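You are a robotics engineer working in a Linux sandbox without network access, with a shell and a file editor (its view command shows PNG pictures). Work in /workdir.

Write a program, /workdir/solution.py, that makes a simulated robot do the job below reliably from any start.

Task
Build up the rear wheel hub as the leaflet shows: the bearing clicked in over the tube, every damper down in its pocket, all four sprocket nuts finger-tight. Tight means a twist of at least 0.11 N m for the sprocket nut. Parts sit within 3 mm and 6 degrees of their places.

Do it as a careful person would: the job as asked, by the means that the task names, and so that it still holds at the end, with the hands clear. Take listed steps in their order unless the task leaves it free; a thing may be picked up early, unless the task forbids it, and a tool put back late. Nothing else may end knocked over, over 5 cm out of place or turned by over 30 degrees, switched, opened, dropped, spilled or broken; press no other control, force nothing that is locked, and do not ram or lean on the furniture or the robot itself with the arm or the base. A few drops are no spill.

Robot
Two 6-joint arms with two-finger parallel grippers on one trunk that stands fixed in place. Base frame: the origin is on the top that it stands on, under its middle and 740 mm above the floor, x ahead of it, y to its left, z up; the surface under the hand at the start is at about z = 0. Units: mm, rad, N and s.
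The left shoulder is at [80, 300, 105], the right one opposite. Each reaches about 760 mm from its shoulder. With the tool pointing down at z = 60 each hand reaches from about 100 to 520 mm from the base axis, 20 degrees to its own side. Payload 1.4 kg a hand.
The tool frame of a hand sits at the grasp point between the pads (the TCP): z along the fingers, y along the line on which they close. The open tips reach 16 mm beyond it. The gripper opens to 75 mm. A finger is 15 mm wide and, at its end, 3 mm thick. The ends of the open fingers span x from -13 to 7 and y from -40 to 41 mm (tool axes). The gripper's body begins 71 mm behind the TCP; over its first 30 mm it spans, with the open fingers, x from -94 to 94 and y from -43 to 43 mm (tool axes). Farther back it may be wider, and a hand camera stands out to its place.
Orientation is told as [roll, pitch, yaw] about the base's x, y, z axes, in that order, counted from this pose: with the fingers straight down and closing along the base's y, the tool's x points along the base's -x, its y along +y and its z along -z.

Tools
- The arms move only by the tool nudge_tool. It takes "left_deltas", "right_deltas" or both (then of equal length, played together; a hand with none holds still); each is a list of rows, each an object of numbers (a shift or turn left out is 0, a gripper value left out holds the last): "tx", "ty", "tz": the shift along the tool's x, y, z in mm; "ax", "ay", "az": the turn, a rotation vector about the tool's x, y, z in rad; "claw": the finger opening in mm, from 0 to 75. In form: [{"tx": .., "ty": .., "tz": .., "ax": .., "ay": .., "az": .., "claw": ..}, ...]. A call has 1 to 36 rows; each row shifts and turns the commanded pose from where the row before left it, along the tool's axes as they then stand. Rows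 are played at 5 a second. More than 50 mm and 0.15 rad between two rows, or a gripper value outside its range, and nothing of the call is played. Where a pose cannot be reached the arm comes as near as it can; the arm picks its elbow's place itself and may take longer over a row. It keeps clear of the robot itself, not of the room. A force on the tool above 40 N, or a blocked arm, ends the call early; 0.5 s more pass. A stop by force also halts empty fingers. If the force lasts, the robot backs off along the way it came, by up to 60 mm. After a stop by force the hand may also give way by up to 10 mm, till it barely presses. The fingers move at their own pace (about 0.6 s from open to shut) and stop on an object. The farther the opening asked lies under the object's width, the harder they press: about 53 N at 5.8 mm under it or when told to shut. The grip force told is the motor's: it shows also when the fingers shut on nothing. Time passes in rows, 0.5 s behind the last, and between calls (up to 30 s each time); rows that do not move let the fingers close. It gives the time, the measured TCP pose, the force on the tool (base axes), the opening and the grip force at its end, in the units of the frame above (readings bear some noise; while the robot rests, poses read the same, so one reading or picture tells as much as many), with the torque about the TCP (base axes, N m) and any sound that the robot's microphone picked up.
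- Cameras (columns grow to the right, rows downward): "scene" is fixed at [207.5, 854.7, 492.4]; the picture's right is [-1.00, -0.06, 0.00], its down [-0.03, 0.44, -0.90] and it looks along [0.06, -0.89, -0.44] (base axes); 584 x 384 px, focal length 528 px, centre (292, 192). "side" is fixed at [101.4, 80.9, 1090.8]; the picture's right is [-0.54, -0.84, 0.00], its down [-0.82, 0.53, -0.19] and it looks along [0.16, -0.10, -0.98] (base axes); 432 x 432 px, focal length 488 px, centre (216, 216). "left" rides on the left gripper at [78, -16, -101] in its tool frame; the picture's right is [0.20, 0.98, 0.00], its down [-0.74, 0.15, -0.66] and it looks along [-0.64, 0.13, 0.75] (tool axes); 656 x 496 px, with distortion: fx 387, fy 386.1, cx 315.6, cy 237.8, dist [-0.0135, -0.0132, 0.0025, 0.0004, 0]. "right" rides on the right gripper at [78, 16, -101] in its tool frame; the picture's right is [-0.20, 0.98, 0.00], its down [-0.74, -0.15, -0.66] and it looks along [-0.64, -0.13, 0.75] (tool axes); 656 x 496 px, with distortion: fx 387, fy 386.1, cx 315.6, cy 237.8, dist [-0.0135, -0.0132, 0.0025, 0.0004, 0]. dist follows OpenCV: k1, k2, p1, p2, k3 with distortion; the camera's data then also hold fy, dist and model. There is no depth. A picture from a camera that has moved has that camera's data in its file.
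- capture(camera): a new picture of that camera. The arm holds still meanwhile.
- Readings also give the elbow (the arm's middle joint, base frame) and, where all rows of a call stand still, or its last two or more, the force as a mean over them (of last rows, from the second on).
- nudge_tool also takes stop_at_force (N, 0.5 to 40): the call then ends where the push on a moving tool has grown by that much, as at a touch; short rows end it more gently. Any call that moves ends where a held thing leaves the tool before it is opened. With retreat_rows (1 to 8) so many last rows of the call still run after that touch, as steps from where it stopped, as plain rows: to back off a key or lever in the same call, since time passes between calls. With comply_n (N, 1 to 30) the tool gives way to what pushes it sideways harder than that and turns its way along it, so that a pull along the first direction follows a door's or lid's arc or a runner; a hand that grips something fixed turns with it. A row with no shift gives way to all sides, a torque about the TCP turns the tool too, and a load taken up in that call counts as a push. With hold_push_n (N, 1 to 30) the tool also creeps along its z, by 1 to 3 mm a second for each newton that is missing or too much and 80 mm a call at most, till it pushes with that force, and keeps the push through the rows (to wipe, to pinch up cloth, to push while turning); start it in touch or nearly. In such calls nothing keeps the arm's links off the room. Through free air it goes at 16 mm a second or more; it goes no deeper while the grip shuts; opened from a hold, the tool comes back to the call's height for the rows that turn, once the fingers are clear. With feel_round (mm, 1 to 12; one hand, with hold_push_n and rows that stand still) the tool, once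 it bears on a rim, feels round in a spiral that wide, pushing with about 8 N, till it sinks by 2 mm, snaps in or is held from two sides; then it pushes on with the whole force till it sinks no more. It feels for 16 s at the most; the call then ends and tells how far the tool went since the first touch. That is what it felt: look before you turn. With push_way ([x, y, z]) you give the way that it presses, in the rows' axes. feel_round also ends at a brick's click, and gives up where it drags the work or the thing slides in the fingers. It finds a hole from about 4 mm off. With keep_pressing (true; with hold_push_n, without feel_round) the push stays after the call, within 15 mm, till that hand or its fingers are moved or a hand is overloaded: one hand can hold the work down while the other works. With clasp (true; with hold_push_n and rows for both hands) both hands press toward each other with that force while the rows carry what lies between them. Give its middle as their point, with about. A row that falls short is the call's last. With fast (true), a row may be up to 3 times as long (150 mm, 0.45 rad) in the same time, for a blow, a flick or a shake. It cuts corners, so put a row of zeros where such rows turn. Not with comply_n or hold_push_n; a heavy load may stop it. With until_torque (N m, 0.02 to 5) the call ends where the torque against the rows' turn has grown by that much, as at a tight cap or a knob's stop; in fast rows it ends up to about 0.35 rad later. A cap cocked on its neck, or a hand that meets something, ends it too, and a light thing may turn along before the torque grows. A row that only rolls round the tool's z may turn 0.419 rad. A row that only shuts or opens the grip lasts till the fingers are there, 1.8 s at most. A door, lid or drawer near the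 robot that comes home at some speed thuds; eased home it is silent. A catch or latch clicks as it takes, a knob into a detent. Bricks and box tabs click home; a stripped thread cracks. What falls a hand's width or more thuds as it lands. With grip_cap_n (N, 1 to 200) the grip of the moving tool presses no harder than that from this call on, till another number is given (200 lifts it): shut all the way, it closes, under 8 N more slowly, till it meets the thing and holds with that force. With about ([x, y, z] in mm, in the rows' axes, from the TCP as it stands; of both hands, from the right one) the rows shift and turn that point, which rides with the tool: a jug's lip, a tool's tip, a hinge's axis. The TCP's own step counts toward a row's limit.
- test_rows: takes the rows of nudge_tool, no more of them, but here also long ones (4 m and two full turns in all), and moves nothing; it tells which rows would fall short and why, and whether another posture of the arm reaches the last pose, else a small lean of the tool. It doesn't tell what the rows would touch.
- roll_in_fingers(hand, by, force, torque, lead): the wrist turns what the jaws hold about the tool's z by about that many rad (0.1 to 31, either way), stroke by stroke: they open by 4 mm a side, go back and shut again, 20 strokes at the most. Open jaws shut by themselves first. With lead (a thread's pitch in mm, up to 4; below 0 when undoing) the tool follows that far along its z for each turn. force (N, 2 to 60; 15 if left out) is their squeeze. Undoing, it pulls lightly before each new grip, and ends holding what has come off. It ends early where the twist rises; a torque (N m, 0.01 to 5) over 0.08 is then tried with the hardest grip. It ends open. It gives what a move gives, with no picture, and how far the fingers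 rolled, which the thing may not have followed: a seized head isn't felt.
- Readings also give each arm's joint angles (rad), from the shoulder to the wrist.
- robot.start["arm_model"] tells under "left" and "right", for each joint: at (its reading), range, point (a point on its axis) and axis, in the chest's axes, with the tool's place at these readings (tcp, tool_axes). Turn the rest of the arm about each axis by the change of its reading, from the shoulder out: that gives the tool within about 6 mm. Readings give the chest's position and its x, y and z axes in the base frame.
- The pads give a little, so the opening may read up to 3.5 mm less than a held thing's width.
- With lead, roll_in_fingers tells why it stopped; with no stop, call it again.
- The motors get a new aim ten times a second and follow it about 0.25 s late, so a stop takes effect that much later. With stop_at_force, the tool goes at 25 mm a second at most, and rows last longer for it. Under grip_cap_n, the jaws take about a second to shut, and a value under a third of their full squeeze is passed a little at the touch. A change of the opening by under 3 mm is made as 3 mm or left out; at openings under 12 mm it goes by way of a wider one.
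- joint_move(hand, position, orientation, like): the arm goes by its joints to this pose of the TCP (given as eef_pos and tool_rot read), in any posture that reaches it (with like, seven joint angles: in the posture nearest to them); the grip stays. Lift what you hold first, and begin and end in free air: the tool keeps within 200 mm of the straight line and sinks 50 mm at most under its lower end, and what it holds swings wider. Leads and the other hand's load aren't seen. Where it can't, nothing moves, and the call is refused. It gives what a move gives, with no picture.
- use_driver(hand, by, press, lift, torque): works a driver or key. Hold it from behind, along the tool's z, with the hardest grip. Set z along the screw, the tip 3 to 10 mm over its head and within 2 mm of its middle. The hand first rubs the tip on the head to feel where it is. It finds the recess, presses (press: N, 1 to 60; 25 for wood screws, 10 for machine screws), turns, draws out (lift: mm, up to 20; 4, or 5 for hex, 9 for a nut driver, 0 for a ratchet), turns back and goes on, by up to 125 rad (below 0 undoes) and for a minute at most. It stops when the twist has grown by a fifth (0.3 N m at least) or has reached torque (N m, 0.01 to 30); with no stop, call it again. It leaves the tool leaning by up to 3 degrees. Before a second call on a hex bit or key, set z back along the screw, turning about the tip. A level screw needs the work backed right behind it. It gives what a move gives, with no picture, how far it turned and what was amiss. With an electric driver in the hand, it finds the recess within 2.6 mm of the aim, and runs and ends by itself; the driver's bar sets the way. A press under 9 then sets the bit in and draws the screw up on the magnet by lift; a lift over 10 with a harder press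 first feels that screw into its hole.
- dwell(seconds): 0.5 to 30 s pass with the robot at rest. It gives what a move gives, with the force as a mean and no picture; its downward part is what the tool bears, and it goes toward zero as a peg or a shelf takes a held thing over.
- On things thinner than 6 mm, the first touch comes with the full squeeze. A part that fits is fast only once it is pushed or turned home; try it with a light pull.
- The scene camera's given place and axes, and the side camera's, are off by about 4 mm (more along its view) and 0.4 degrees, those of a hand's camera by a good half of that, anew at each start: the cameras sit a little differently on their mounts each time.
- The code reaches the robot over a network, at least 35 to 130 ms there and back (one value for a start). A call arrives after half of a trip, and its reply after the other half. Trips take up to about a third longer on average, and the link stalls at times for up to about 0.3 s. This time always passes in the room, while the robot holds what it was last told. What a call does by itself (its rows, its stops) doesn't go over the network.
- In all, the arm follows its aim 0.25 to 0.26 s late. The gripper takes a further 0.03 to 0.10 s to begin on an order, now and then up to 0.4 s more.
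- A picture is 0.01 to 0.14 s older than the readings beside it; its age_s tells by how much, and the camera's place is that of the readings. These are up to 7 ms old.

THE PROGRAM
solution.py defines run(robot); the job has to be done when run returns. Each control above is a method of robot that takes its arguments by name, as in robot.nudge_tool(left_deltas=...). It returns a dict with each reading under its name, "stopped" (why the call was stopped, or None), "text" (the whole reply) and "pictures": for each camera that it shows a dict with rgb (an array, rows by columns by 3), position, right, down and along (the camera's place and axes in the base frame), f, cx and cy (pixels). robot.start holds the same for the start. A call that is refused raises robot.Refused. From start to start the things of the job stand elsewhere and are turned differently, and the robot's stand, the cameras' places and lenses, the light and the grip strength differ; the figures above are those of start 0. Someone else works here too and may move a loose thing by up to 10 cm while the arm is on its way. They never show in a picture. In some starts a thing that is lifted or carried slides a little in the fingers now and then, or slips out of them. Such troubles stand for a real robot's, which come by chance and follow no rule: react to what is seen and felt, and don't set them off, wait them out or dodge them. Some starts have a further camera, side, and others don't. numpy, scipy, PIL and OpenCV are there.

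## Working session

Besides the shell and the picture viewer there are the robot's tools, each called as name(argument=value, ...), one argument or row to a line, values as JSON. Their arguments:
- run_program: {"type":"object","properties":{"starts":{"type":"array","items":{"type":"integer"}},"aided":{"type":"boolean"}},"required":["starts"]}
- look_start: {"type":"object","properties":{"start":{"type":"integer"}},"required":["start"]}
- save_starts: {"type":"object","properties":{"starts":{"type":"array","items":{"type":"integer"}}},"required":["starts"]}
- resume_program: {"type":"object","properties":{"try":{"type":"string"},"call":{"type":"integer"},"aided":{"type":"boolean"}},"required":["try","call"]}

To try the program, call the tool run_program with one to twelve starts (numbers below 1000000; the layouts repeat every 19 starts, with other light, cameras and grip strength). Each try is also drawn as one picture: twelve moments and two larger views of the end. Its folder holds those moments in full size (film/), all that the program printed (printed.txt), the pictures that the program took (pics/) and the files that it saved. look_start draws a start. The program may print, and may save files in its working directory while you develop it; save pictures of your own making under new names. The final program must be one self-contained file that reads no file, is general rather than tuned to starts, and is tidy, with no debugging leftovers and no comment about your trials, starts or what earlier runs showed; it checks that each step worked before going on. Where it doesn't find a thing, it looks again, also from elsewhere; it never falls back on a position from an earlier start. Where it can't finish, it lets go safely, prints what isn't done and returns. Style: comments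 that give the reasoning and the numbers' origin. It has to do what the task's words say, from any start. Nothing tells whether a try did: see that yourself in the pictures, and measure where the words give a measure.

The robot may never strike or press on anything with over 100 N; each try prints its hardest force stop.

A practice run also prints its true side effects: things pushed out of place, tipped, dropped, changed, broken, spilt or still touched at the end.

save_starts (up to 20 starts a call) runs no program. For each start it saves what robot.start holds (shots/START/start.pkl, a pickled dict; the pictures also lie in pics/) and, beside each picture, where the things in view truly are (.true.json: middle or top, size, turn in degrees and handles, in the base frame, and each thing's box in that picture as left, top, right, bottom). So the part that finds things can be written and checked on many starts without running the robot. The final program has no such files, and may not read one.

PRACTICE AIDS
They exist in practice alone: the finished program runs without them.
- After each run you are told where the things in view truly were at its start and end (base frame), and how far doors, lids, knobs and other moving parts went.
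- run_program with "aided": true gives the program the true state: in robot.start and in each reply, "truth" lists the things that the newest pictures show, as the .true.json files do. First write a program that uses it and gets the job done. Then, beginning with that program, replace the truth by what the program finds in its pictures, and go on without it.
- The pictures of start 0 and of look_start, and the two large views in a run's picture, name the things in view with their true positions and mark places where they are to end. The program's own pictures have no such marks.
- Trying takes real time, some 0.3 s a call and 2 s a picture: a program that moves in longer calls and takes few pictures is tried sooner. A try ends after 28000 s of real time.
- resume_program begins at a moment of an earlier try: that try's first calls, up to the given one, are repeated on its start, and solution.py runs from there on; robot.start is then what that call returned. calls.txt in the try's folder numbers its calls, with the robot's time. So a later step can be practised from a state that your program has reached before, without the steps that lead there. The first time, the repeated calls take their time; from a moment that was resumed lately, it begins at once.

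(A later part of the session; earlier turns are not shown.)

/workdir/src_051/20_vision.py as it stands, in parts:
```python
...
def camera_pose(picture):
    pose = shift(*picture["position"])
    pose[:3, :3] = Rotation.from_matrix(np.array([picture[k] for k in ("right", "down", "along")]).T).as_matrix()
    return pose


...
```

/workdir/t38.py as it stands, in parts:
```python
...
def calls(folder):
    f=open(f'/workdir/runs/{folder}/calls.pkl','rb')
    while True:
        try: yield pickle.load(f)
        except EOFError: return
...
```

run_program(
  starts=[271,248,249,251,254,256,258,259,261,263],
)

```text
start 271: the program ran to its end; ended at 938 s after 651 calls; force stops 0; side effects: none; picture: runs/051_start271/film.png
truly, at the start (base frame, mm): long distance tube middle [178.0, -86.0, 22.0], turned -45.0 degrees; black rubber damper middle [463.0, 129.0, 22.0], turned -34.0 degrees; black rubber damper middle [495.0, -188.0, 17.0], turned -6.0 degrees; black rubber damper middle [283.0, -247.0, 22.0], turned 160.0 degrees; black rubber damper middle [375.0, -375.0, 17.0], turned 112.0 degrees; sprocket carrier middle [280.0, 170.0, 33.0], turned -90.0 degrees; gold sprocket middle [392.0, 282.0, 29.0], turned -90.0 degrees; short black axle collar middle [152.0, -260.0, 12.0], turned -69.0 degrees; orange wheel bearing middle [119.0, -36.0, 6.0], turned -120.0 degrees; sprocket nut middle [293.0, -93.0, 19.0], turned 42.0 degrees; sprocket nut middle [460.0, 50.0, 19.0], turned -12.0 degrees; sprocket nut middle [153.0, 16.0, 7.0], turned -100.0 degrees; sprocket nut middle [484.0, -334.0, 19.0], turned -142.0 degrees; orange shop t-shirt middle [408.0, 583.0, 44.0], its own corners (two of the hem, then the upper outer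 ends) [[400.0, 677.0, 3.0], [426.0, 573.0, 2.0], [279.0, 664.0, 12.0], [467.0, 652.0, 1.0]], the middle of its top edge [376.0, 473.0, 5.0], 12% lying open; rear wheel hub middle [315.0, 10.0, 49.0], turned -90.0 degrees; hub parts board middle [350.0, 10.0, 13.0], turned -90.0 degrees
truly, at the end (base frame, mm): long distance tube middle [317.0, 10.0, 48.0], turned -61.0 degrees; black rubber damper middle [356.0, 11.0, 72.0], turned 0.0 degrees; black rubber damper middle [277.0, 11.0, 72.0], turned 179.0 degrees; black rubber damper middle [318.0, -29.0, 72.0], turned -90.0 degrees; sprocket carrier middle [318.0, 12.0, 89.0], turned 179.0 degrees; gold sprocket middle [319.0, 11.0, 94.0], turned -91.0 degrees; short black axle collar middle [319.0, 12.0, 103.0], turned 124.0 degrees; orange wheel bearing middle [317.0, 10.0, 76.0], turned -105.0 degrees; sprocket nut middle [350.0, -20.0, 103.0], turned -83.0 degrees; sprocket nut middle [350.0, 43.0, 103.0], turned 75.0 degrees; sprocket nut middle [287.0, 44.0, 103.0], turned -83.0 degrees; sprocket nut middle [286.0, -20.0, 103.0], turned 23.0 degrees; orange shop t-shirt middle [408.0, 583.0, 44.0], its own corners (two of the hem, then the upper outer ends) [[400.0, 677.0, 3.0], [426.0, 573.0, 2.0], [279.0, 664.0, 12.0], [467.0, 652.0, 1.0]], the middle of its top edge [376.0, 473.0, 5.0], 12% lying open; rear wheel hub middle [317.0, 10.0, 49.0], turned -90.0 degrees; hub parts board middle [350.0, 10.0, 13.0], turned -90.0 degrees

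start 248: the program ran to its end; ended at 938 s after 662 calls; force stops 0; side effects: none; picture: runs/051_start248/film.png
truly, at the start (base frame, mm): long distance tube middle [185.0, -19.0, 22.0], turned -82.0 degrees; black rubber damper middle [463.0, 2.0, 22.0], turned 144.0 degrees; black rubber damper middle [430.0, -95.0, 22.0], turned -2.0 degrees; black rubber damper middle [328.0, -197.0, 22.0], turned 109.0 degrees; black rubber damper middle [256.0, -323.0, 17.0], turned -67.0 degrees; sprocket carrier middle [280.0, 220.0, 33.0], turned -90.0 degrees; gold sprocket middle [392.0, 332.0, 29.0], turned -90.0 degrees; short black axle collar middle [180.0, -202.0, 12.0], turned 69.0 degrees; orange wheel bearing middle [148.0, -94.0, 6.0], turned -161.0 degrees; sprocket nut middle [319.0, -135.0, 19.0], turned 179.0 degrees; sprocket nut middle [377.0, -51.0, 19.0], turned -150.0 degrees; sprocket nut middle [203.0, 97.0, 7.0], turned -133.0 degrees; sprocket nut middle [417.0, -330.0, 7.0], turned -48.0 degrees; rear wheel hub middle [315.0, 60.0, 49.0], turned -90.0 degrees; hub parts board middle [350.0, 60.0, 13.0], turned -90.0 degrees; orange shop t-shirt middle [408.0, 633.0, 44.0], its own corners (two of the hem, then the upper outer ends) [[400.0, 727.0, 3.0], [426.0, 623.0, 2.0], [279.0, 714.0, 12.0], [467.0, 702.0, 1.0]], the middle of its top edge [376.0, 523.0, 5.0], 12% lying open
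truly, at the end (base frame, mm): long distance tube middle [315.0, 60.0, 48.0], turned -53.0 degrees; black rubber damper middle [317.0, 99.0, 72.0], turned 90.0 degrees; black rubber damper middle [276.0, 62.0, 72.0], turned 179.0 degrees; black rubber damper middle [316.0, 21.0, 72.0], turned -91.0 degrees; black rubber damper middle [355.0, 61.0, 72.0], turned -1.0 degrees; sprocket carrier middle [316.0, 61.0, 89.0], turned -92.0 degrees; gold sprocket middle [316.0, 61.0, 94.0], turned 178.0 degrees; short black axle collar middle [316.0, 61.0, 103.0], turned 98.0 degrees; orange wheel bearing middle [315.0, 60.0, 76.0], turned 110.0 degrees; sprocket nut middle [284.0, 30.0, 103.0], turned -87.0 degrees; sprocket nut middle [285.0, 94.0, 103.0], turned 49.0 degrees; sprocket nut middle [349.0, 92.0, 103.0], turned 115.0 degrees; sprocket nut middle [347.0, 29.0, 103.0], turned 26.0 degrees; rear wheel hub middle [315.0, 60.0, 49.0], turned -90.0 degrees; orange shop t-shirt middle [408.0, 633.0, 44.0], its own corners (two of the hem, then the upper outer ends) [[400.0, 727.0, 3.0], [426.0, 623.0, 2.0], [279.0, 714.0, 12.0], [467.0, 702.0, 1.0]], the middle of its top edge [376.0, 523.0, 5.0], 12% lying open; hub parts board middle [350.0, 60.0, 13.0], turned -90.0 degrees

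start 249: the program ran to its end; ended at 872 s after 636 calls; force stops 0; side effects: none; picture: runs/051_start249/film.png
truly, at the start (base frame, mm): long distance tube middle [158.0, 65.0, 22.0], turned -9.0 degrees; black rubber damper middle [431.0, -15.0, 22.0], turned 162.0 degrees; black rubber damper middle [448.0, -117.0, 22.0], turned -152.0 degrees; black rubber damper middle [445.0, -228.0, 22.0], turned 149.0 degrees; black rubber damper middle [307.0, -295.0, 22.0], turned -122.0 degrees; sprocket carrier middle [280.0, 220.0, 33.0], turned -90.0 degrees; gold sprocket middle [392.0, 332.0, 29.0], turned -90.0 degrees; short black axle collar middle [223.0, -241.0, 24.0], turned -22.0 degrees; orange wheel bearing middle [127.0, -122.0, 6.0], turned -49.0 degrees; sprocket nut middle [323.0, -109.0, 19.0], turned 165.0 degrees; sprocket nut middle [422.0, 146.0, 19.0], turned 130.0 degrees; sprocket nut middle [119.0, -3.0, 7.0], turned -15.0 degrees; sprocket nut middle [299.0, -231.0, 19.0], turned 25.0 degrees; rear wheel hub middle [315.0, 60.0, 49.0], turned -90.0 degrees; hub parts board middle [350.0, 60.0, 13.0], turned -90.0 degrees; hub leaflet middle [628.0, 82.0, 133.0], turned -90.0 degrees
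truly, at the end (base frame, mm): long distance tube middle [316.0, 60.0, 48.0], turned 23.0 degrees; black rubber damper middle [317.0, 100.0, 72.0], turned 89.0 degrees; black rubber damper middle [354.0, 61.0, 72.0], turned -1.0 degrees; black rubber damper middle [276.0, 62.0, 72.0], turned 179.0 degrees; black rubber damper middle [315.0, 21.0, 72.0], turned -91.0 degrees; sprocket carrier middle [316.0, 61.0, 89.0], turned 178.0 degrees; gold sprocket middle [316.0, 61.0, 94.0], turned 178.0 degrees; short black axle collar middle [316.0, 61.0, 103.0], turned 25.0 degrees; orange wheel bearing middle [315.0, 60.0, 76.0], turned -155.0 degrees; sprocket nut middle [349.0, 92.0, 103.0], turned -144.0 degrees; sprocket nut middle [283.0, 30.0, 103.0], turned 98.0 degrees; sprocket nut middle [285.0, 94.0, 103.0], turned 112.0 degrees; sprocket nut middle [347.0, 28.0, 103.0], turned 82.0 degrees; rear wheel hub middle [315.0, 60.0, 49.0], turned -90.0 degrees; orange shop t-shirt middle [408.0, 633.0, 44.0], its own corners (two of the hem, then the upper outer ends) [[400.0, 727.0, 3.0], [426.0, 623.0, 2.0], [279.0, 714.0, 12.0], [467.0, 702.0, 1.0]], the middle of its top edge [376.0, 523.0, 5.0], 12% lying open; hub parts board middle [350.0, 60.0, 13.0], turned -90.0 degrees
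collar: the collar isn't where it was
collar: the collar has tipped in the fingers

start 251: the program ran to its end; ended at 1081 s after 711 calls; force stops 0; side effects: none; picture: runs/051_start251/film.png
truly, at the start (base frame, mm): long distance tube middle [179.0, -45.0, 9.0], turned 90.0 degrees; black rubber damper middle [451.0, -82.0, 22.0], turned -175.0 degrees; black rubber damper middle [444.0, -199.0, 22.0], turned -81.0 degrees; black rubber damper middle [478.0, -393.0, 22.0], turned 82.0 degrees; black rubber damper middle [444.0, -476.0, 16.0], turned -105.0 degrees; sprocket carrier middle [280.0, 70.0, 33.0], turned -90.0 degrees; gold sprocket middle [392.0, 182.0, 29.0], turned -90.0 degrees; short black axle collar middle [234.0, -347.0, 24.0], turned 61.0 degrees; orange wheel bearing middle [109.0, -122.0, 6.0], turned -48.0 degrees; sprocket nut middle [507.0, 32.0, 7.0], turned 178.0 degrees; sprocket nut middle [418.0, 14.0, 19.0], turned -159.0 degrees; sprocket nut middle [197.0, -205.0, 7.0], turned 68.0 degrees; sprocket nut middle [286.0, -386.0, 19.0], turned 149.0 degrees; orange shop t-shirt middle [408.0, 483.0, 44.0], its own corners (two of the hem, then the upper outer ends) [[400.0, 577.0, 3.0], [426.0, 473.0, 2.0], [279.0, 564.0, 12.0], [467.0, 552.0, 1.0]], the middle of its top edge [376.0, 373.0, 5.0], 12% lying open; rear wheel hub middle [315.0, -90.0, 49.0], turned -90.0 degrees; hub parts board middle [350.0, -90.0, 13.0], turned -90.0 degrees
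truly, at the end (base frame, mm): long distance tube middle [316.0, -91.0, 48.0], turned -118.0 degrees; black rubber damper middle [317.0, -52.0, 72.0], turned 90.0 degrees; black rubber damper middle [316.0, -130.0, 72.0], turned -91.0 degrees; black rubber damper middle [277.0, -91.0, 72.0], turned 180.0 degrees; black rubber damper middle [355.0, -92.0, 72.0], turned -1.0 degrees; sprocket carrier middle [317.0, -92.0, 89.0], turned 179.0 degrees; gold sprocket middle [317.0, -92.0, 94.0], turned -91.0 degrees; short black axle collar middle [317.0, -92.0, 103.0], turned 149.0 degrees; orange wheel bearing middle [316.0, -91.0, 76.0], turned -92.0 degrees; sprocket nut middle [348.0, -124.0, 103.0], turned -124.0 degrees; sprocket nut middle [349.0, -61.0, 103.0], turned -137.0 degrees; sprocket nut middle [286.0, -59.0, 103.0], turned 171.0 degrees; sprocket nut middle [284.0, -123.0, 103.0], turned -49.0 degrees; orange shop t-shirt middle [408.0, 483.0, 44.0], its own corners (two of the hem, then the upper outer ends) [[400.0, 577.0, 3.0], [426.0, 473.0, 2.0], [279.0, 564.0, 12.0], [467.0, 552.0, 1.0]], the middle of its top edge [376.0, 373.0, 5.0], 12% lying open; rear wheel hub middle [316.0, -91.0, 49.0], turned -90.0 degrees; hub parts board middle [350.0, -90.0, 13.0], turned -90.0 degrees
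tube: the left hand bears on something
nut: the left hand bears on something

start 254: the program ran to its end; ended at 945 s after 670 calls; force stops 0; side effects: none; picture: runs/051_start254/film.png
truly, at the start (base frame, mm): long distance tube middle [185.0, -161.0, 9.0], turned 90.0 degrees; black rubber damper middle [461.0, 5.0, 22.0], turned -55.0 degrees; black rubber damper middle [299.0, -205.0, 22.0], turned 12.0 degrees; black rubber damper middle [480.0, -290.0, 22.0], turned 121.0 degrees; black rubber damper middle [308.0, -335.0, 22.0], turned 169.0 degrees; sprocket carrier middle [280.0, 170.0, 33.0], turned -90.0 degrees; gold sprocket middle [392.0, 282.0, 29.0], turned -90.0 degrees; short black axle collar middle [204.0, -261.0, 12.0], turned 142.0 degrees; orange wheel bearing middle [198.0, -20.0, 12.0], turned 81.0 degrees; sprocket nut middle [305.0, -137.0, 19.0], turned 170.0 degrees; sprocket nut middle [422.0, -69.0, 19.0], turned -31.0 degrees; sprocket nut middle [103.0, -39.0, 7.0], turned 161.0 degrees; sprocket nut middle [350.0, -256.0, 19.0], turned -70.0 degrees; orange shop t-shirt middle [408.0, 583.0, 44.0], its own corners (two of the hem, then the upper outer ends) [[400.0, 677.0, 3.0], [426.0, 573.0, 2.0], [279.0, 664.0, 12.0], [467.0, 652.0, 1.0]], the middle of its top edge [376.0, 473.0, 5.0], 12% lying open; rear wheel hub middle [315.0, 10.0, 49.0], turned -90.0 degrees; hub parts board middle [350.0, 10.0, 13.0], turned -90.0 degrees
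truly, at the end (base frame, mm): long distance tube middle [315.0, 10.0, 48.0], turned 104.0 degrees; black rubber damper middle [354.0, 9.0, 72.0], turned -1.0 degrees; black rubber damper middle [314.0, -29.0, 72.0], turned -91.0 degrees; black rubber damper middle [314.0, 49.0, 72.0], turned 90.0 degrees; black rubber damper middle [276.0, 11.0, 72.0], turned 179.0 degrees; sprocket carrier middle [314.0, 10.0, 89.0], turned 179.0 degrees; gold sprocket middle [314.0, 10.0, 94.0], turned -91.0 degrees; short black axle collar middle [313.0, 10.0, 103.0], turned -145.0 degrees; orange wheel bearing middle [315.0, 10.0, 76.0], turned -174.0 degrees; sprocket nut middle [345.0, -22.0, 103.0], turned -61.0 degrees; sprocket nut middle [346.0, 41.0, 103.0], turned -26.0 degrees; sprocket nut middle [282.0, 43.0, 103.0], turned -76.0 degrees; sprocket nut middle [281.0, -21.0, 103.0], turned 81.0 degrees; orange shop t-shirt middle [408.0, 583.0, 44.0], its own corners (two of the hem, then the upper outer ends) [[400.0, 677.0, 3.0], [426.0, 573.0, 2.0], [279.0, 664.0, 12.0], [467.0, 652.0, 1.0]], the middle of its top edge [376.0, 473.0, 5.0], 12% lying open; rear wheel hub middle [315.0, 10.0, 49.0], turned -90.0 degrees; hub parts board middle [350.0, 10.0, 13.0], turned -90.0 degrees
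tube: the right hand bears on something
damper: the damper isn't where it was
nut: the nut lies otherwise than it seemed

start 256: the program ran to its end; ended at 934 s after 661 calls; force stops 0; side effects: none; picture: runs/051_start256/film.png
truly, at the start (base frame, mm): long distance tube middle [342.0, -222.0, 34.0], turned -73.0 degrees; black rubber damper middle [462.0, -95.0, 22.0], turned -50.0 degrees; black rubber damper middle [412.0, -186.0, 22.0], turned 90.0 degrees; black rubber damper middle [412.0, -252.0, 22.0], turned -90.0 degrees; black rubber damper middle [359.0, -350.0, 22.0], turned 92.0 degrees; sprocket carrier middle [280.0, 170.0, 33.0], turned -90.0 degrees; gold sprocket middle [392.0, 282.0, 29.0], turned -90.0 degrees; short black axle collar middle [273.0, -279.0, 24.0], turned -73.0 degrees; orange wheel bearing middle [223.0, -101.0, 18.0], turned 140.0 degrees; sprocket nut middle [474.0, 32.0, 19.0], turned 71.0 degrees; sprocket nut middle [481.0, 105.0, 19.0], turned 149.0 degrees; sprocket nut middle [115.0, -198.0, 7.0], turned -15.0 degrees; sprocket nut middle [487.0, -384.0, 7.0], turned -42.0 degrees; orange shop t-shirt middle [408.0, 583.0, 44.0], its own corners (two of the hem, then the upper outer ends) [[400.0, 677.0, 3.0], [426.0, 573.0, 2.0], [279.0, 664.0, 12.0], [467.0, 652.0, 1.0]], the middle of its top edge [376.0, 473.0, 5.0], 12% lying open; rear wheel hub middle [315.0, 10.0, 49.0], turned -90.0 degrees; hub parts board middle [350.0, 10.0, 13.0], turned -90.0 degrees
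truly, at the end (base frame, mm): long distance tube middle [315.0, 10.0, 48.0], turned -42.0 degrees; black rubber damper middle [355.0, 9.0, 72.0], turned 0.0 degrees; black rubber damper middle [317.0, 49.0, 72.0], turned 89.0 degrees; black rubber damper middle [316.0, -29.0, 72.0], turned -91.0 degrees; black rubber damper middle [277.0, 10.0, 72.0], turned 180.0 degrees; sprocket carrier middle [317.0, 10.0, 89.0], turned 178.0 degrees; gold sprocket middle [317.0, 9.0, 94.0], turned -92.0 degrees; short black axle collar middle [317.0, 9.0, 103.0], turned 2.0 degrees; orange wheel bearing middle [316.0, 10.0, 76.0], turned 126.0 degrees; sprocket nut middle [349.0, 40.0, 103.0], turned 138.0 degrees; sprocket nut middle [286.0, 42.0, 103.0], turned 107.0 degrees; sprocket nut middle [348.0, -23.0, 103.0], turned -20.0 degrees; orange shop t-shirt middle [408.0, 583.0, 44.0], its own corners (two of the hem, then the upper outer ends) [[400.0, 677.0, 3.0], [426.0, 573.0, 2.0], [279.0, 664.0, 12.0], [467.0, 652.0, 1.0]], the middle of its top edge [376.0, 473.0, 5.0], 12% lying open; rear wheel hub middle [316.0, 10.0, 49.0], turned -90.0 degrees; hub parts board middle [350.0, 10.0, 13.0], turned -90.0 degrees
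damper: the damper isn't where it was

start 258: the program ran to its end; ended at 979 s after 684 calls; force stops 0; side effects: none; picture: runs/051_start258/film.png
truly, at the start (base frame, mm): long distance tube middle [150.0, -120.0, 22.0], turned -130.0 degrees; black rubber damper middle [448.0, 32.0, 22.0], turned -72.0 degrees; black rubber damper middle [463.0, -119.0, 22.0], turned -129.0 degrees; black rubber damper middle [499.0, -248.0, 17.0], turned 25.0 degrees; black rubber damper middle [389.0, -303.0, 22.0], turned 14.0 degrees; sprocket carrier middle [280.0, 220.0, 33.0], turned -90.0 degrees; gold sprocket middle [392.0, 332.0, 29.0], turned -90.0 degrees; short black axle collar middle [233.0, -279.0, 24.0], turned -116.0 degrees; orange wheel bearing middle [101.0, 24.0, 6.0], turned -102.0 degrees; sprocket nut middle [123.0, -73.0, 7.0], turned 179.0 degrees; sprocket nut middle [289.0, -269.0, 19.0], turned -4.0 degrees; rear wheel hub middle [315.0, 60.0, 49.0], turned -90.0 degrees; hub parts board middle [350.0, 60.0, 13.0], turned -90.0 degrees; hub leaflet middle [625.0, 60.0, 133.0], turned -90.0 degrees; orange shop t-shirt middle [408.0, 633.0, 44.0], its own corners (two of the hem, then the upper outer ends) [[400.0, 727.0, 3.0], [426.0, 623.0, 2.0], [279.0, 714.0, 12.0], [467.0, 702.0, 1.0]], the middle of its top edge [376.0, 523.0, 5.0], 12% lying open
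truly, at the end (base frame, mm): long distance tube middle [316.0, 61.0, 48.0], turned -87.0 degrees; black rubber damper middle [276.0, 61.0, 72.0], turned 179.0 degrees; black rubber damper middle [355.0, 60.0, 72.0], turned -1.0 degrees; black rubber damper middle [317.0, 99.0, 72.0], turned 89.0 degrees; black rubber damper middle [316.0, 21.0, 72.0], turned -91.0 degrees; sprocket carrier middle [317.0, 61.0, 89.0], turned -92.0 degrees; gold sprocket middle [317.0, 61.0, 94.0], turned 178.0 degrees; short black axle collar middle [316.0, 61.0, 103.0], turned -28.0 degrees; orange wheel bearing middle [316.0, 60.0, 76.0], turned -119.0 degrees; sprocket nut middle [347.0, 28.0, 103.0], turned 154.0 degrees; sprocket nut middle [349.0, 92.0, 103.0], turned -6.0 degrees; sprocket nut middle [286.0, 94.0, 103.0], turned 96.0 degrees; sprocket nut middle [284.0, 30.0, 103.0], turned 111.0 degrees; rear wheel hub middle [316.0, 60.0, 49.0], turned -90.0 degrees; orange shop t-shirt middle [408.0, 633.0, 44.0], its own corners (two of the hem, then the upper outer ends) [[400.0, 727.0, 3.0], [426.0, 623.0, 2.0], [279.0, 714.0, 12.0], [467.0, 702.0, 1.0]], the middle of its top edge [376.0, 523.0, 5.0], 12% lying open; hub parts board middle [350.0, 60.0, 13.0], turned -90.0 degrees
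bearing: the right hand has no clear way
sprocket: stopped in row 5 (left hand): the held thing left the tool; the commanded pose is now the measured one

start 259: the program ran to its end; ended at 979 s after 702 calls; force stops 0; side effects: none; picture: runs/051_start259/film.png
truly, at the start (base frame, mm): long distance tube middle [152.0, -115.0, 22.0], turned -136.0 degrees; black rubber damper middle [317.0, -168.0, 22.0], turned -14.0 degrees; black rubber damper middle [460.0, 46.0, 22.0], turned -80.0 degrees; black rubber damper middle [469.0, -240.0, 22.0], turned 174.0 degrees; black rubber damper middle [383.0, -287.0, 22.0], turned 79.0 degrees; sprocket carrier middle [280.0, 220.0, 33.0], turned -90.0 degrees; gold sprocket middle [392.0, 332.0, 29.0], turned -90.0 degrees; short black axle collar middle [244.0, -273.0, 24.0], turned 79.0 degrees; orange wheel bearing middle [199.0, -140.0, 12.0], turned -90.0 degrees; sprocket nut middle [474.0, -59.0, 19.0], turned 161.0 degrees; sprocket nut middle [462.0, 148.0, 19.0], turned 62.0 degrees; sprocket nut middle [198.0, 30.0, 7.0], turned -113.0 degrees; sprocket nut middle [499.0, -330.0, 7.0], turned 105.0 degrees; rear wheel hub middle [315.0, 60.0, 49.0], turned -90.0 degrees; hub parts board middle [350.0, 60.0, 13.0], turned -90.0 degrees; hub leaflet middle [620.0, 44.0, 133.0], turned -91.0 degrees
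truly, at the end (base frame, mm): long distance tube middle [316.0, 60.0, 48.0], turned -104.0 degrees; black rubber damper middle [355.0, 59.0, 72.0], turned 0.0 degrees; black rubber damper middle [277.0, 58.0, 72.0], turned -179.0 degrees; black rubber damper middle [317.0, 99.0, 72.0], turned 90.0 degrees; black rubber damper middle [317.0, 21.0, 72.0], turned -90.0 degrees; sprocket carrier middle [317.0, 58.0, 89.0], turned 180.0 degrees; gold sprocket middle [318.0, 58.0, 94.0], turned -180.0 degrees; short black axle collar middle [318.0, 59.0, 103.0], turned 156.0 degrees; orange wheel bearing middle [316.0, 60.0, 76.0], turned -178.0 degrees; sprocket nut middle [285.0, 27.0, 103.0], turned -137.0 degrees; sprocket nut middle [286.0, 90.0, 103.0], turned 44.0 degrees; sprocket nut middle [349.0, 90.0, 103.0], turned 111.0 degrees; sprocket nut middle [349.0, 26.0, 103.0], turned -155.0 degrees; rear wheel hub middle [316.0, 60.0, 49.0], turned -90.0 degrees; orange shop t-shirt middle [408.0, 633.0, 44.0], its own corners (two of the hem, then the upper outer ends) [[400.0, 727.0, 3.0], [426.0, 623.0, 2.0], [279.0, 714.0, 12.0], [467.0, 702.0, 1.0]], the middle of its top edge [376.0, 523.0, 5.0], 12% lying open; hub parts board middle [350.0, 60.0, 13.0], turned -90.0 degrees
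nut: the nut has tipped in the fingers

start 261: the program ran to its end; ended at 925 s after 639 calls; force stops 0; side effects: none; picture: runs/051_start261/film.png
truly, at the start (base frame, mm): long distance tube middle [182.0, -61.0, 22.0], turned 26.0 degrees; black rubber damper middle [388.0, -122.0, 22.0], turned 38.0 degrees; black rubber damper middle [460.0, 1.0, 22.0], turned -118.0 degrees; black rubber damper middle [291.0, -301.0, 22.0], turned -171.0 degrees; black rubber damper middle [449.0, -274.0, 22.0], turned 114.0 degrees; sprocket carrier middle [280.0, 220.0, 33.0], turned -90.0 degrees; gold sprocket middle [392.0, 332.0, 29.0], turned -90.0 degrees; short black axle collar middle [224.0, -215.0, 24.0], turned -21.0 degrees; orange wheel bearing middle [201.0, -163.0, 13.0], turned -42.0 degrees; sprocket nut middle [477.0, 121.0, 19.0], turned -34.0 degrees; sprocket nut middle [473.0, -128.0, 19.0], turned -76.0 degrees; sprocket nut middle [255.0, -60.0, 19.0], turned 9.0 degrees; sprocket nut middle [337.0, -307.0, 19.0], turned -85.0 degrees; rear wheel hub middle [315.0, 60.0, 49.0], turned -90.0 degrees; hub parts board middle [350.0, 60.0, 13.0], turned -90.0 degrees; hub leaflet middle [616.0, 62.0, 133.0], turned -89.0 degrees
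truly, at the end (base frame, mm): long distance tube middle [316.0, 60.0, 48.0], turned 56.0 degrees; black rubber damper middle [354.0, 61.0, 72.0], turned -1.0 degrees; black rubber damper middle [316.0, 99.0, 72.0], turned 89.0 degrees; black rubber damper middle [314.0, 21.0, 72.0], turned -91.0 degrees; black rubber damper middle [276.0, 62.0, 72.0], turned 179.0 degrees; sprocket carrier middle [315.0, 61.0, 89.0], turned -92.0 degrees; gold sprocket middle [314.0, 61.0, 94.0], turned 178.0 degrees; short black axle collar middle [315.0, 61.0, 103.0], turned 51.0 degrees; orange wheel bearing middle [315.0, 61.0, 76.0], turned 123.0 degrees; sprocket nut middle [347.0, 92.0, 103.0], turned 21.0 degrees; sprocket nut middle [346.0, 29.0, 103.0], turned -31.0 degrees; sprocket nut middle [284.0, 94.0, 103.0], turned 172.0 degrees; sprocket nut middle [282.0, 31.0, 103.0], turned 59.0 degrees; rear wheel hub middle [315.0, 61.0, 49.0], turned -90.0 degrees; orange shop t-shirt middle [408.0, 633.0, 44.0], its own corners (two of the hem, then the upper outer ends) [[400.0, 727.0, 3.0], [426.0, 623.0, 2.0], [279.0, 714.0, 12.0], [467.0, 702.0, 1.0]], the middle of its top edge [376.0, 523.0, 5.0], 12% lying open; hub parts board middle [350.0, 60.0, 13.0], turned -90.0 degrees

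start 263: the program ran to its end; ended at 930 s after 647 calls; force stops 0; side effects: none; picture: runs/051_start263/film.png
truly, at the start (base frame, mm): long distance tube middle [127.0, -103.0, 9.0], turned 91.0 degrees; black rubber damper middle [392.0, -5.0, 22.0], turned 134.0 degrees; black rubber damper middle [259.0, -246.0, 22.0], turned 175.0 degrees; black rubber damper middle [249.0, -426.0, 16.0], turned -114.0 degrees; black rubber damper middle [439.0, -432.0, 10.0], turned 109.0 degrees; sprocket carrier middle [230.0, 120.0, 33.0], turned -90.0 degrees; gold sprocket middle [342.0, 232.0, 29.0], turned -90.0 degrees; short black axle collar middle [227.0, -318.0, 24.0], turned 169.0 degrees; orange wheel bearing middle [89.0, -64.0, 6.0], turned 94.0 degrees; sprocket nut middle [384.0, 84.0, 19.0], turned -7.0 degrees; sprocket nut middle [384.0, -117.0, 19.0], turned -101.0 degrees; sprocket nut middle [120.0, 7.0, 7.0], turned 161.0 degrees; sprocket nut middle [454.0, -285.0, 7.0], turned -91.0 degrees; orange shop t-shirt middle [358.0, 533.0, 44.0], its own corners (two of the hem, then the upper outer ends) [[350.0, 627.0, 3.0], [376.0, 523.0, 2.0], [229.0, 614.0, 12.0], [417.0, 602.0, 1.0]], the middle of its top edge [326.0, 423.0, 5.0], 12% lying open; rear wheel hub middle [265.0, -40.0, 49.0], turned -90.0 degrees; hub parts board middle [300.0, -40.0, 13.0], turned -90.0 degrees
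truly, at the end (base frame, mm): long distance tube middle [265.0, -40.0, 48.0], turned 51.0 degrees; black rubber damper middle [266.0, -2.0, 72.0], turned 89.0 degrees; black rubber damper middle [226.0, -39.0, 72.0], turned 179.0 degrees; black rubber damper middle [304.0, -41.0, 72.0], turned -1.0 degrees; black rubber damper middle [264.0, -80.0, 72.0], turned -91.0 degrees; sprocket carrier middle [265.0, -40.0, 89.0], turned -92.0 degrees; gold sprocket middle [265.0, -40.0, 94.0], turned -92.0 degrees; short black axle collar middle [265.0, -41.0, 103.0], turned -90.0 degrees; orange wheel bearing middle [265.0, -41.0, 76.0], turned 11.0 degrees; sprocket nut middle [298.0, -10.0, 103.0], turned -6.0 degrees; sprocket nut middle [232.0, -71.0, 103.0], turned 84.0 degrees; sprocket nut middle [296.0, -73.0, 103.0], turned -168.0 degrees; sprocket nut middle [235.0, -7.0, 103.0], turned 95.0 degrees; orange shop t-shirt middle [358.0, 533.0, 44.0], its own corners (two of the hem, then the upper outer ends) [[350.0, 627.0, 3.0], [376.0, 523.0, 2.0], [229.0, 614.0, 12.0], [417.0, 602.0, 1.0]], the middle of its top edge [326.0, 423.0, 5.0], 12% lying open; rear wheel hub middle [265.0, -41.0, 49.0], turned -90.0 degrees; hub parts board middle [300.0, -40.0, 13.0], turned -90.0 degrees
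bearing: stopped in row 9 (right hand): the held thing left the tool; the commanded pose is now the measured one
```

View /workdir/runs/051_start256/film.png

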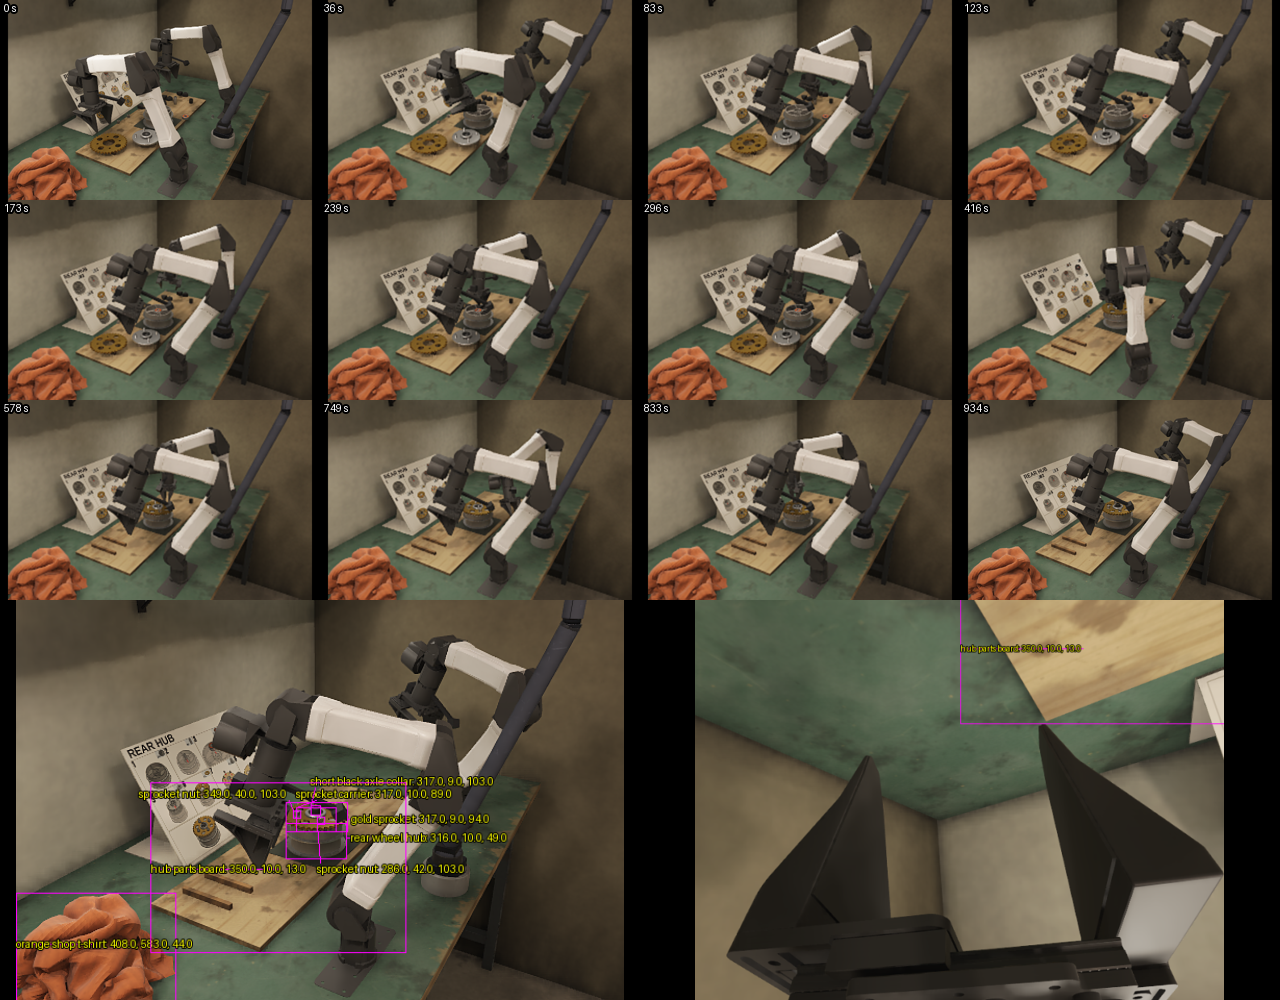

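```bash
cd /workdir; ls runs/051_start271 runs/051_start271/film; ls runs/051_start271/pics | wc -l; ls runs/051_start271/pics | sed -n '1,6p;$p'; for s in 251 254 258 263 249 259; do echo $s; cat runs/051_start$s/printed.txt | cut -c1-120; done
```

```text
runs/051_start271:
calls.txt
film
film.png
pics
printed.txt
solution.py

runs/051_start271/film:
00_0s.png
01_36s.png
02_84s.png
03_122s.png
04_172s.png
05_239s.png
06_299s.png
07_416s.png
08_574s.png
09_751s.png
10_834s.png
11_938s.png
364
000_left.json
000_left.png
000_right.json
000_right.png
000_scene.json
000_scene.png
699_left.png
251
tube: the left hand bears on something
nut: the left hand bears on something
254
tube: the right hand bears on something
damper: the damper isn't where it was
nut: the nut lies otherwise than it seemed
258
bearing: the right hand has no clear way
sprocket: stopped in row 5 (left hand): the held thing left the tool; the commanded pose is now the measured one
263
bearing: stopped in row 9 (right hand): the held thing left the tool; the commanded pose is now the measured one
249
collar: the collar isn't where it was
collar: the collar has tipped in the fingers
259
nut: the nut has tipped in the fingers
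```

```bash
cd /workdir && cat > t75.py <<'E'
import glob,json,cv2,numpy as np,re
ims=[]
def pics(s):
    fs=sorted(glob.glob(f'runs/051_start{s}/pics/*_left.png')+glob.glob(f'runs/051_start{s}/pics/*_right.png'),key=lambda f:int(f.split('/')[-1].split('_')[0]))
    return fs
def tile(f,label):
    im=cv2.imread(f)[:400,90:570][::-1,::-1]; im=np.ascontiguousarray((255*(im/255)**.7).astype(np.uint8)); im=cv2.resize(im,(400,333)); cv2.putText(im,label,(3,16),0,.55,(0,255,255),2); return im
for s in (271,248,249,251,254,256,258,259,261,263): ims.append(tile(pics(s)[-1],f'{s} last'))
# 271: pictures by the left hand shortly before the carrier is taken
T={int(l.split()[0]):float(l.split()[1]) for l in open('runs/051_start271/calls.txt') if l.split() and l.split()[0].isdigit()}
fs=pics(271); print(len(fs),[f.split('/')[-1][:-4] for f in fs[52:90]])
cv2.imwrite('v/a.png',np.vstack([np.hstack(ims[:4]),np.hstack(ims[4:8]),np.hstack(ims[8:]+[ims[0]*0]*2)]))
E
python3 t75.py
```

```text
180 ['220_right', '222_right', '230_right', '236_right', '242_right', '251_right', '262_right', '269_right', '272_right', '274_right', '276_right', '285_right', '290_right', '299_left', '309_left', '312_left', '314_left', '317_left', '319_left', '324_left', '327_left', '335_left', '339_left', '341_left', '343_left', '345_left', '350_left', '353_left', '362_left', '365_left', '367_left', '369_left', '371_left', '373_left', '376_left', '380_left', '383_left', '386_left']
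```

View /workdir/v/a.png

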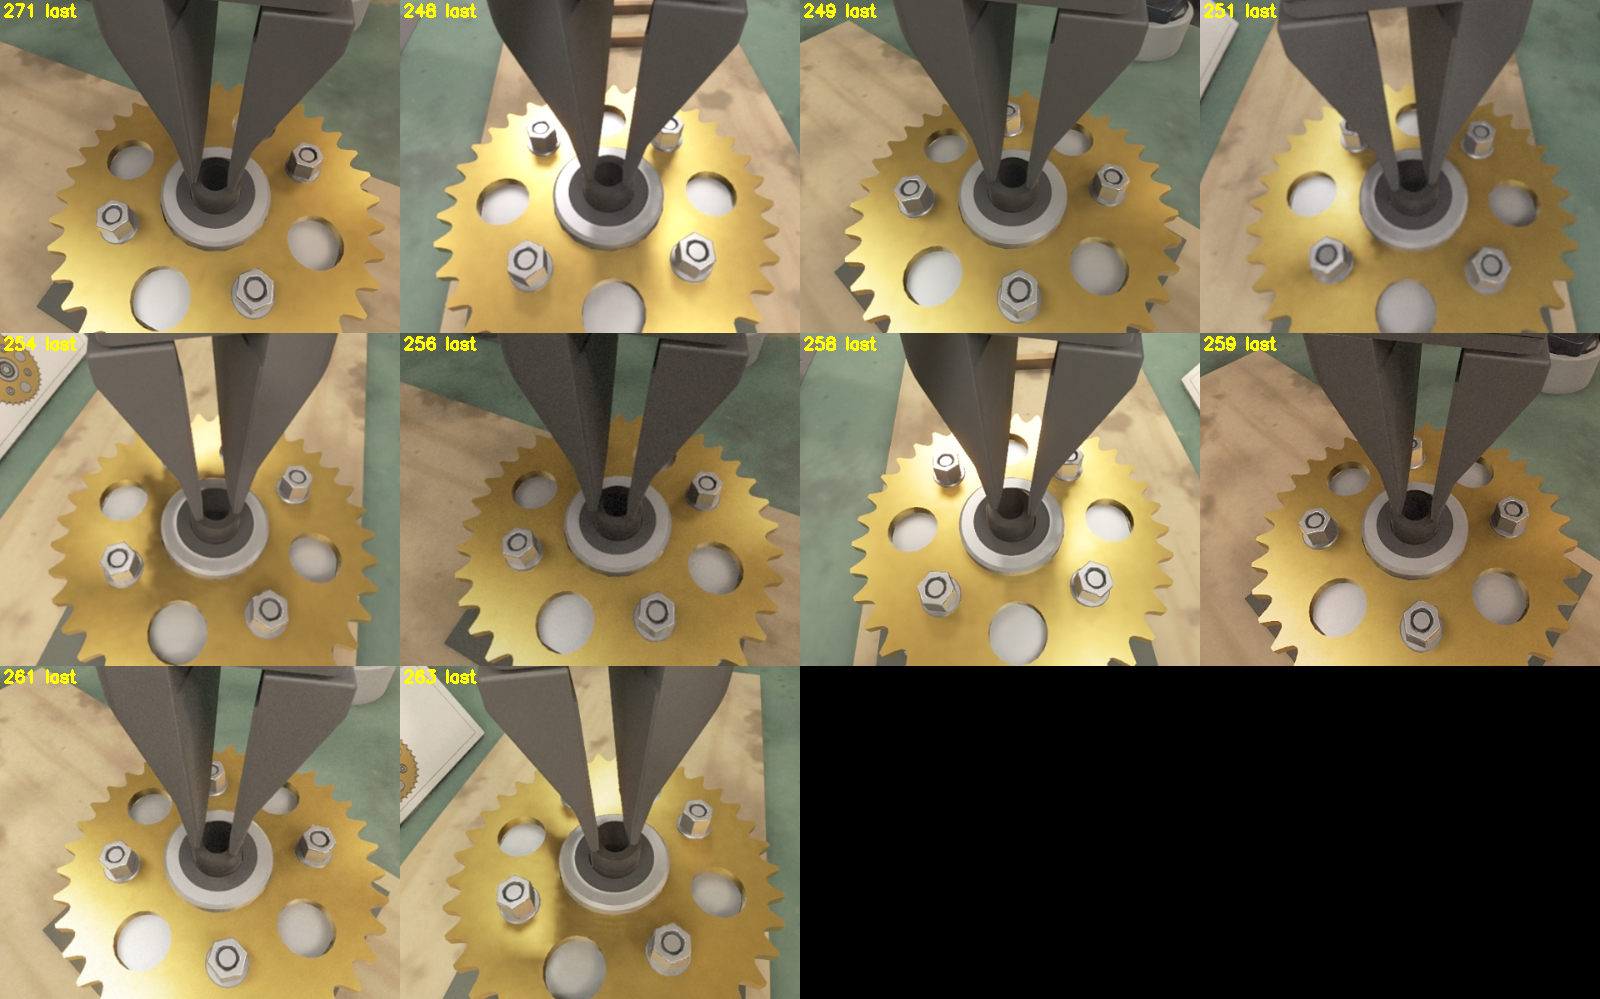

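```bash
cd /workdir && cat > t76.py <<'E'
exec(open('t75.py').read().split('for s in (271')[0])
fs=pics(256); ims=[tile(fs[k],'256 '+fs[k].split('/')[-1]) for k in (-5,-8,-9,-10)]
ims+=[tile(f'runs/051_start271/pics/{n}.png','271 '+n) for n in ('276_right','285_right','290_right','309_left')]
cv2.imwrite('v/a.png',np.vstack([np.hstack(ims[:4]),np.hstack(ims[4:])]))
E
python3 t76.py; for s in 251 254; do grep -n -v "nudge_tool$\|test_rows$\|capture$" runs/051_start$s/calls.txt | head -5; done
```

```text
(no output)
```

View /workdir/v/a.png

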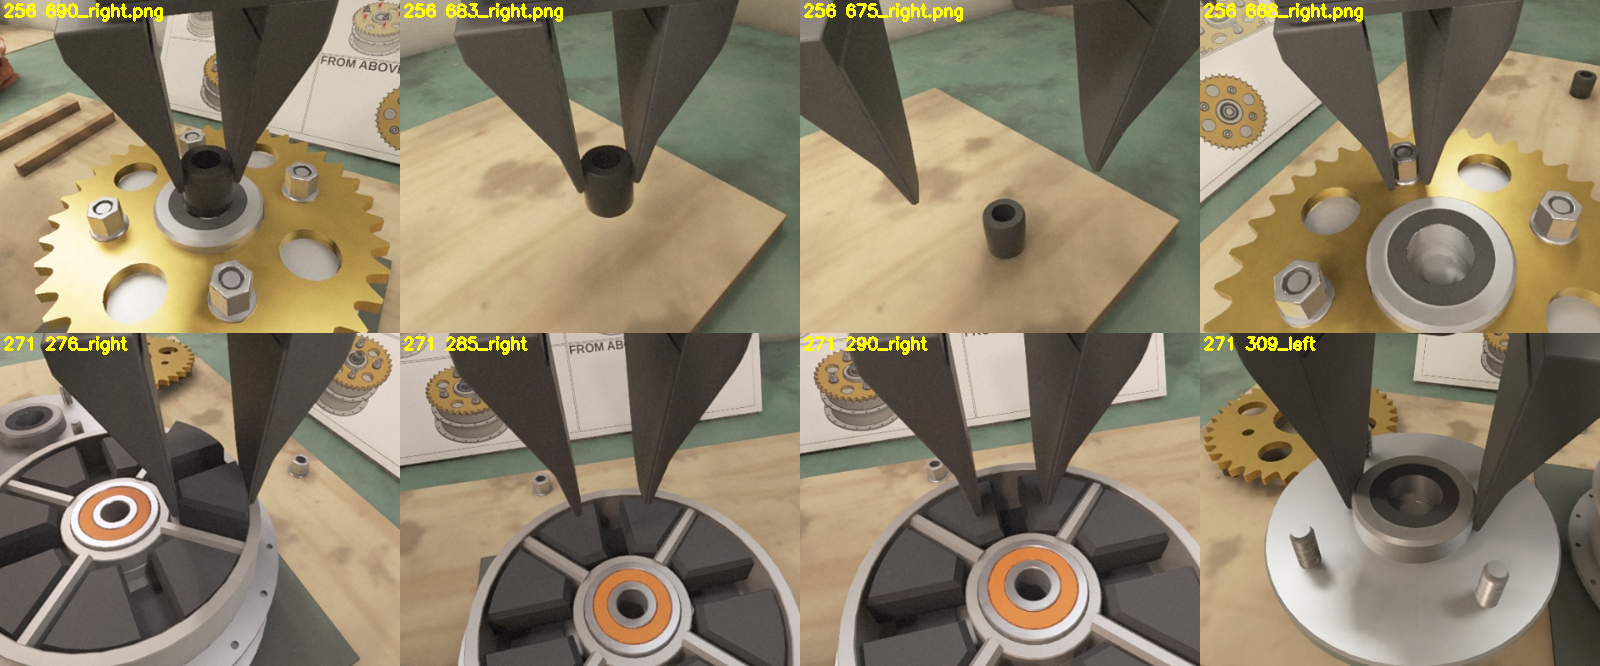

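```bash
cd /workdir && grep -a -B6 "bears on" runs/0{39,42,44,45}_start*/log.txt | grep -a "PLAN\|bears\|see " | cut -c1-200; cat > t77.py <<'E'
exec(open('t75.py').read().split('for s in (271')[0])
ims=[]
for s in (251,254):
    fs=pics(s)
    for f in fs[16:24]:
        d=json.load(open(f[:-3]+'json')); print(s,f.split('/')[-1],np.round(d['position']),np.round(d['along'],2))
        im=cv2.imread(f)[::-1,::-1]; im=np.ascontiguousarray((255*(im/255)**.7).astype(np.uint8)); im=cv2.resize(im,(400,302)); cv2.putText(im,f'{s} '+f.split('/')[-1],(3,16),0,.55,(0,255,255),2); ims.append(im)
cv2.imwrite('v/a.png',np.vstack([np.hstack(ims[i:i+4]) for i in range(0,16,4)]))
E
python3 t77.py; sed -n '33,62p' runs/051_start251/calls.txt | tr '\n' ';'; echo; sed -n '33,62p' runs/051_start254/calls.txt | tr '\n' ';'
```

```text
runs/042_start197/log.txt-[32 221s] PLAN tube [ 177. -159.    9.] 90 right lean -66 cost 9.21 False [150.  60.  23.]
runs/042_start197/log.txt-[35 246s]   see tube (109, 0.8, True, array([0.  , 0.08, 0.24, 0.17, 0.38, 0.63]), 'z', 9.570619268237058)
runs/042_start197/log.txt:[38 251s] TROUBLE the right hand bears on something
runs/045_start235/log.txt-[32 457s] PLAN tube [ 176. -161.    9.] 90 right lean -66 cost 9.05 False [150.  40.  23.]
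runs/045_start235/log.txt-[35 465s]   see tube (97, 0.74, True, array([-0.  , -0.01, -0.62,  0.21,  1.18,  0.57]), 'z', 9.619429719410336)
runs/045_start235/log.txt:[40 483s] TROUBLE the right hand bears on something
251 044_left.png [ 71. -60. 155.] [ 0.73  0.09 -0.68]
251 056_left.png [234. -39. 175.] [-0.55 -0.15 -0.82]
251 063_left.png [231. -39. 172.] [-0.55 -0.14 -0.82]
251 078_right.png [ 180. -177.   67.] [-0.12  0.98 -0.17]
251 084_right.png [ 180. -165.   66.] [-0.14  0.98 -0.16]
251 097_right.png [ 101. -165.  181.] [ 0.68  0.22 -0.7 ]
251 103_right.png [ 111. -166.  180.] [ 0.66  0.23 -0.72]
251 107_right.png [ 243. -153.  231.] [ 0.6   0.41 -0.68]
254 044_right.png [ 170. -146.  170.] [ 0.36 -0.11 -0.93]
254 054_right.png [  24. -135.  102.] [ 0.95 -0.1  -0.29]
254 063_right.png [  36. -133.  104.] [ 0.96 -0.1  -0.27]
254 076_right.png [  90. -102.   75.] [ 0.39  0.92 -0.06]
254 084_right.png [ 97. -87.  73.] [ 0.38  0.92 -0.05]
254 096_right.png [ 279. -170.  185.] [ 0.75  0.27 -0.6 ]
254 105_right.png [ 286. -170.  182.] [ 0.74  0.27 -0.61]
254 108_right.png [227. -44. 225.] [ 0.67  0.49 -0.56]
33 77.8 s test_rows;34 81.4 s nudge_tool;35 81.5 s capture;36 83.0 s nudge_tool;37 83.8 s nudge_tool;38 85.3 s nudge_tool;39 86.1 s nudge_tool;40 86.2 s test_rows;41 87.6 s nudge_tool;42 93.3 s test_rows;43 100.9 s nudge_tool;44 100.9 s capture;45 102.5 s nudge_tool;46 104.0 s nudge_tool;47 105.2 s nudge_tool;48 105.3 s test_rows;49 107.1 s nudge_tool;50 107.2 s capture;51 109.9 s test_rows;52 114.1 s nudge_tool;53 115.2 s nudge_tool;54 116.4 s nudge_tool;55 117.6 s nudge_tool;56 117.7 s test_rows;57 119.7 s nudge_tool;58 122.9 s test_rows;59 126.7 s nudge_tool;60 126.9 s test_rows;61 131.7 s nudge_tool;62 131.8 s capture;
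33 77.0 s test_rows;34 79.4 s nudge_tool;35 79.5 s capture;36 80.9 s nudge_tool;37 81.8 s nudge_tool;38 83.4 s nudge_tool;39 83.5 s test_rows;40 84.9 s nudge_tool;41 88.1 s test_rows;42 90.9 s nudge_tool;43 91.0 s capture;44 92.4 s nudge_tool;45 93.3 s nudge_tool;46 94.9 s nudge_tool;47 95.7 s nudge_tool;48 96.9 s nudge_tool;49 97.0 s test_rows;50 99.0 s nudge_tool;51 99.0 s capture;52 102.0 s test_rows;53 105.7 s nudge_tool;54 106.9 s nudge_tool;55 108.1 s nudge_tool;56 109.2 s nudge_tool;57 109.3 s test_rows;58 111.3 s nudge_tool;59 114.6 s test_rows;60 116.2 s nudge_tool;61 116.2 s capture;62 117.9 s nudge_tool;
```

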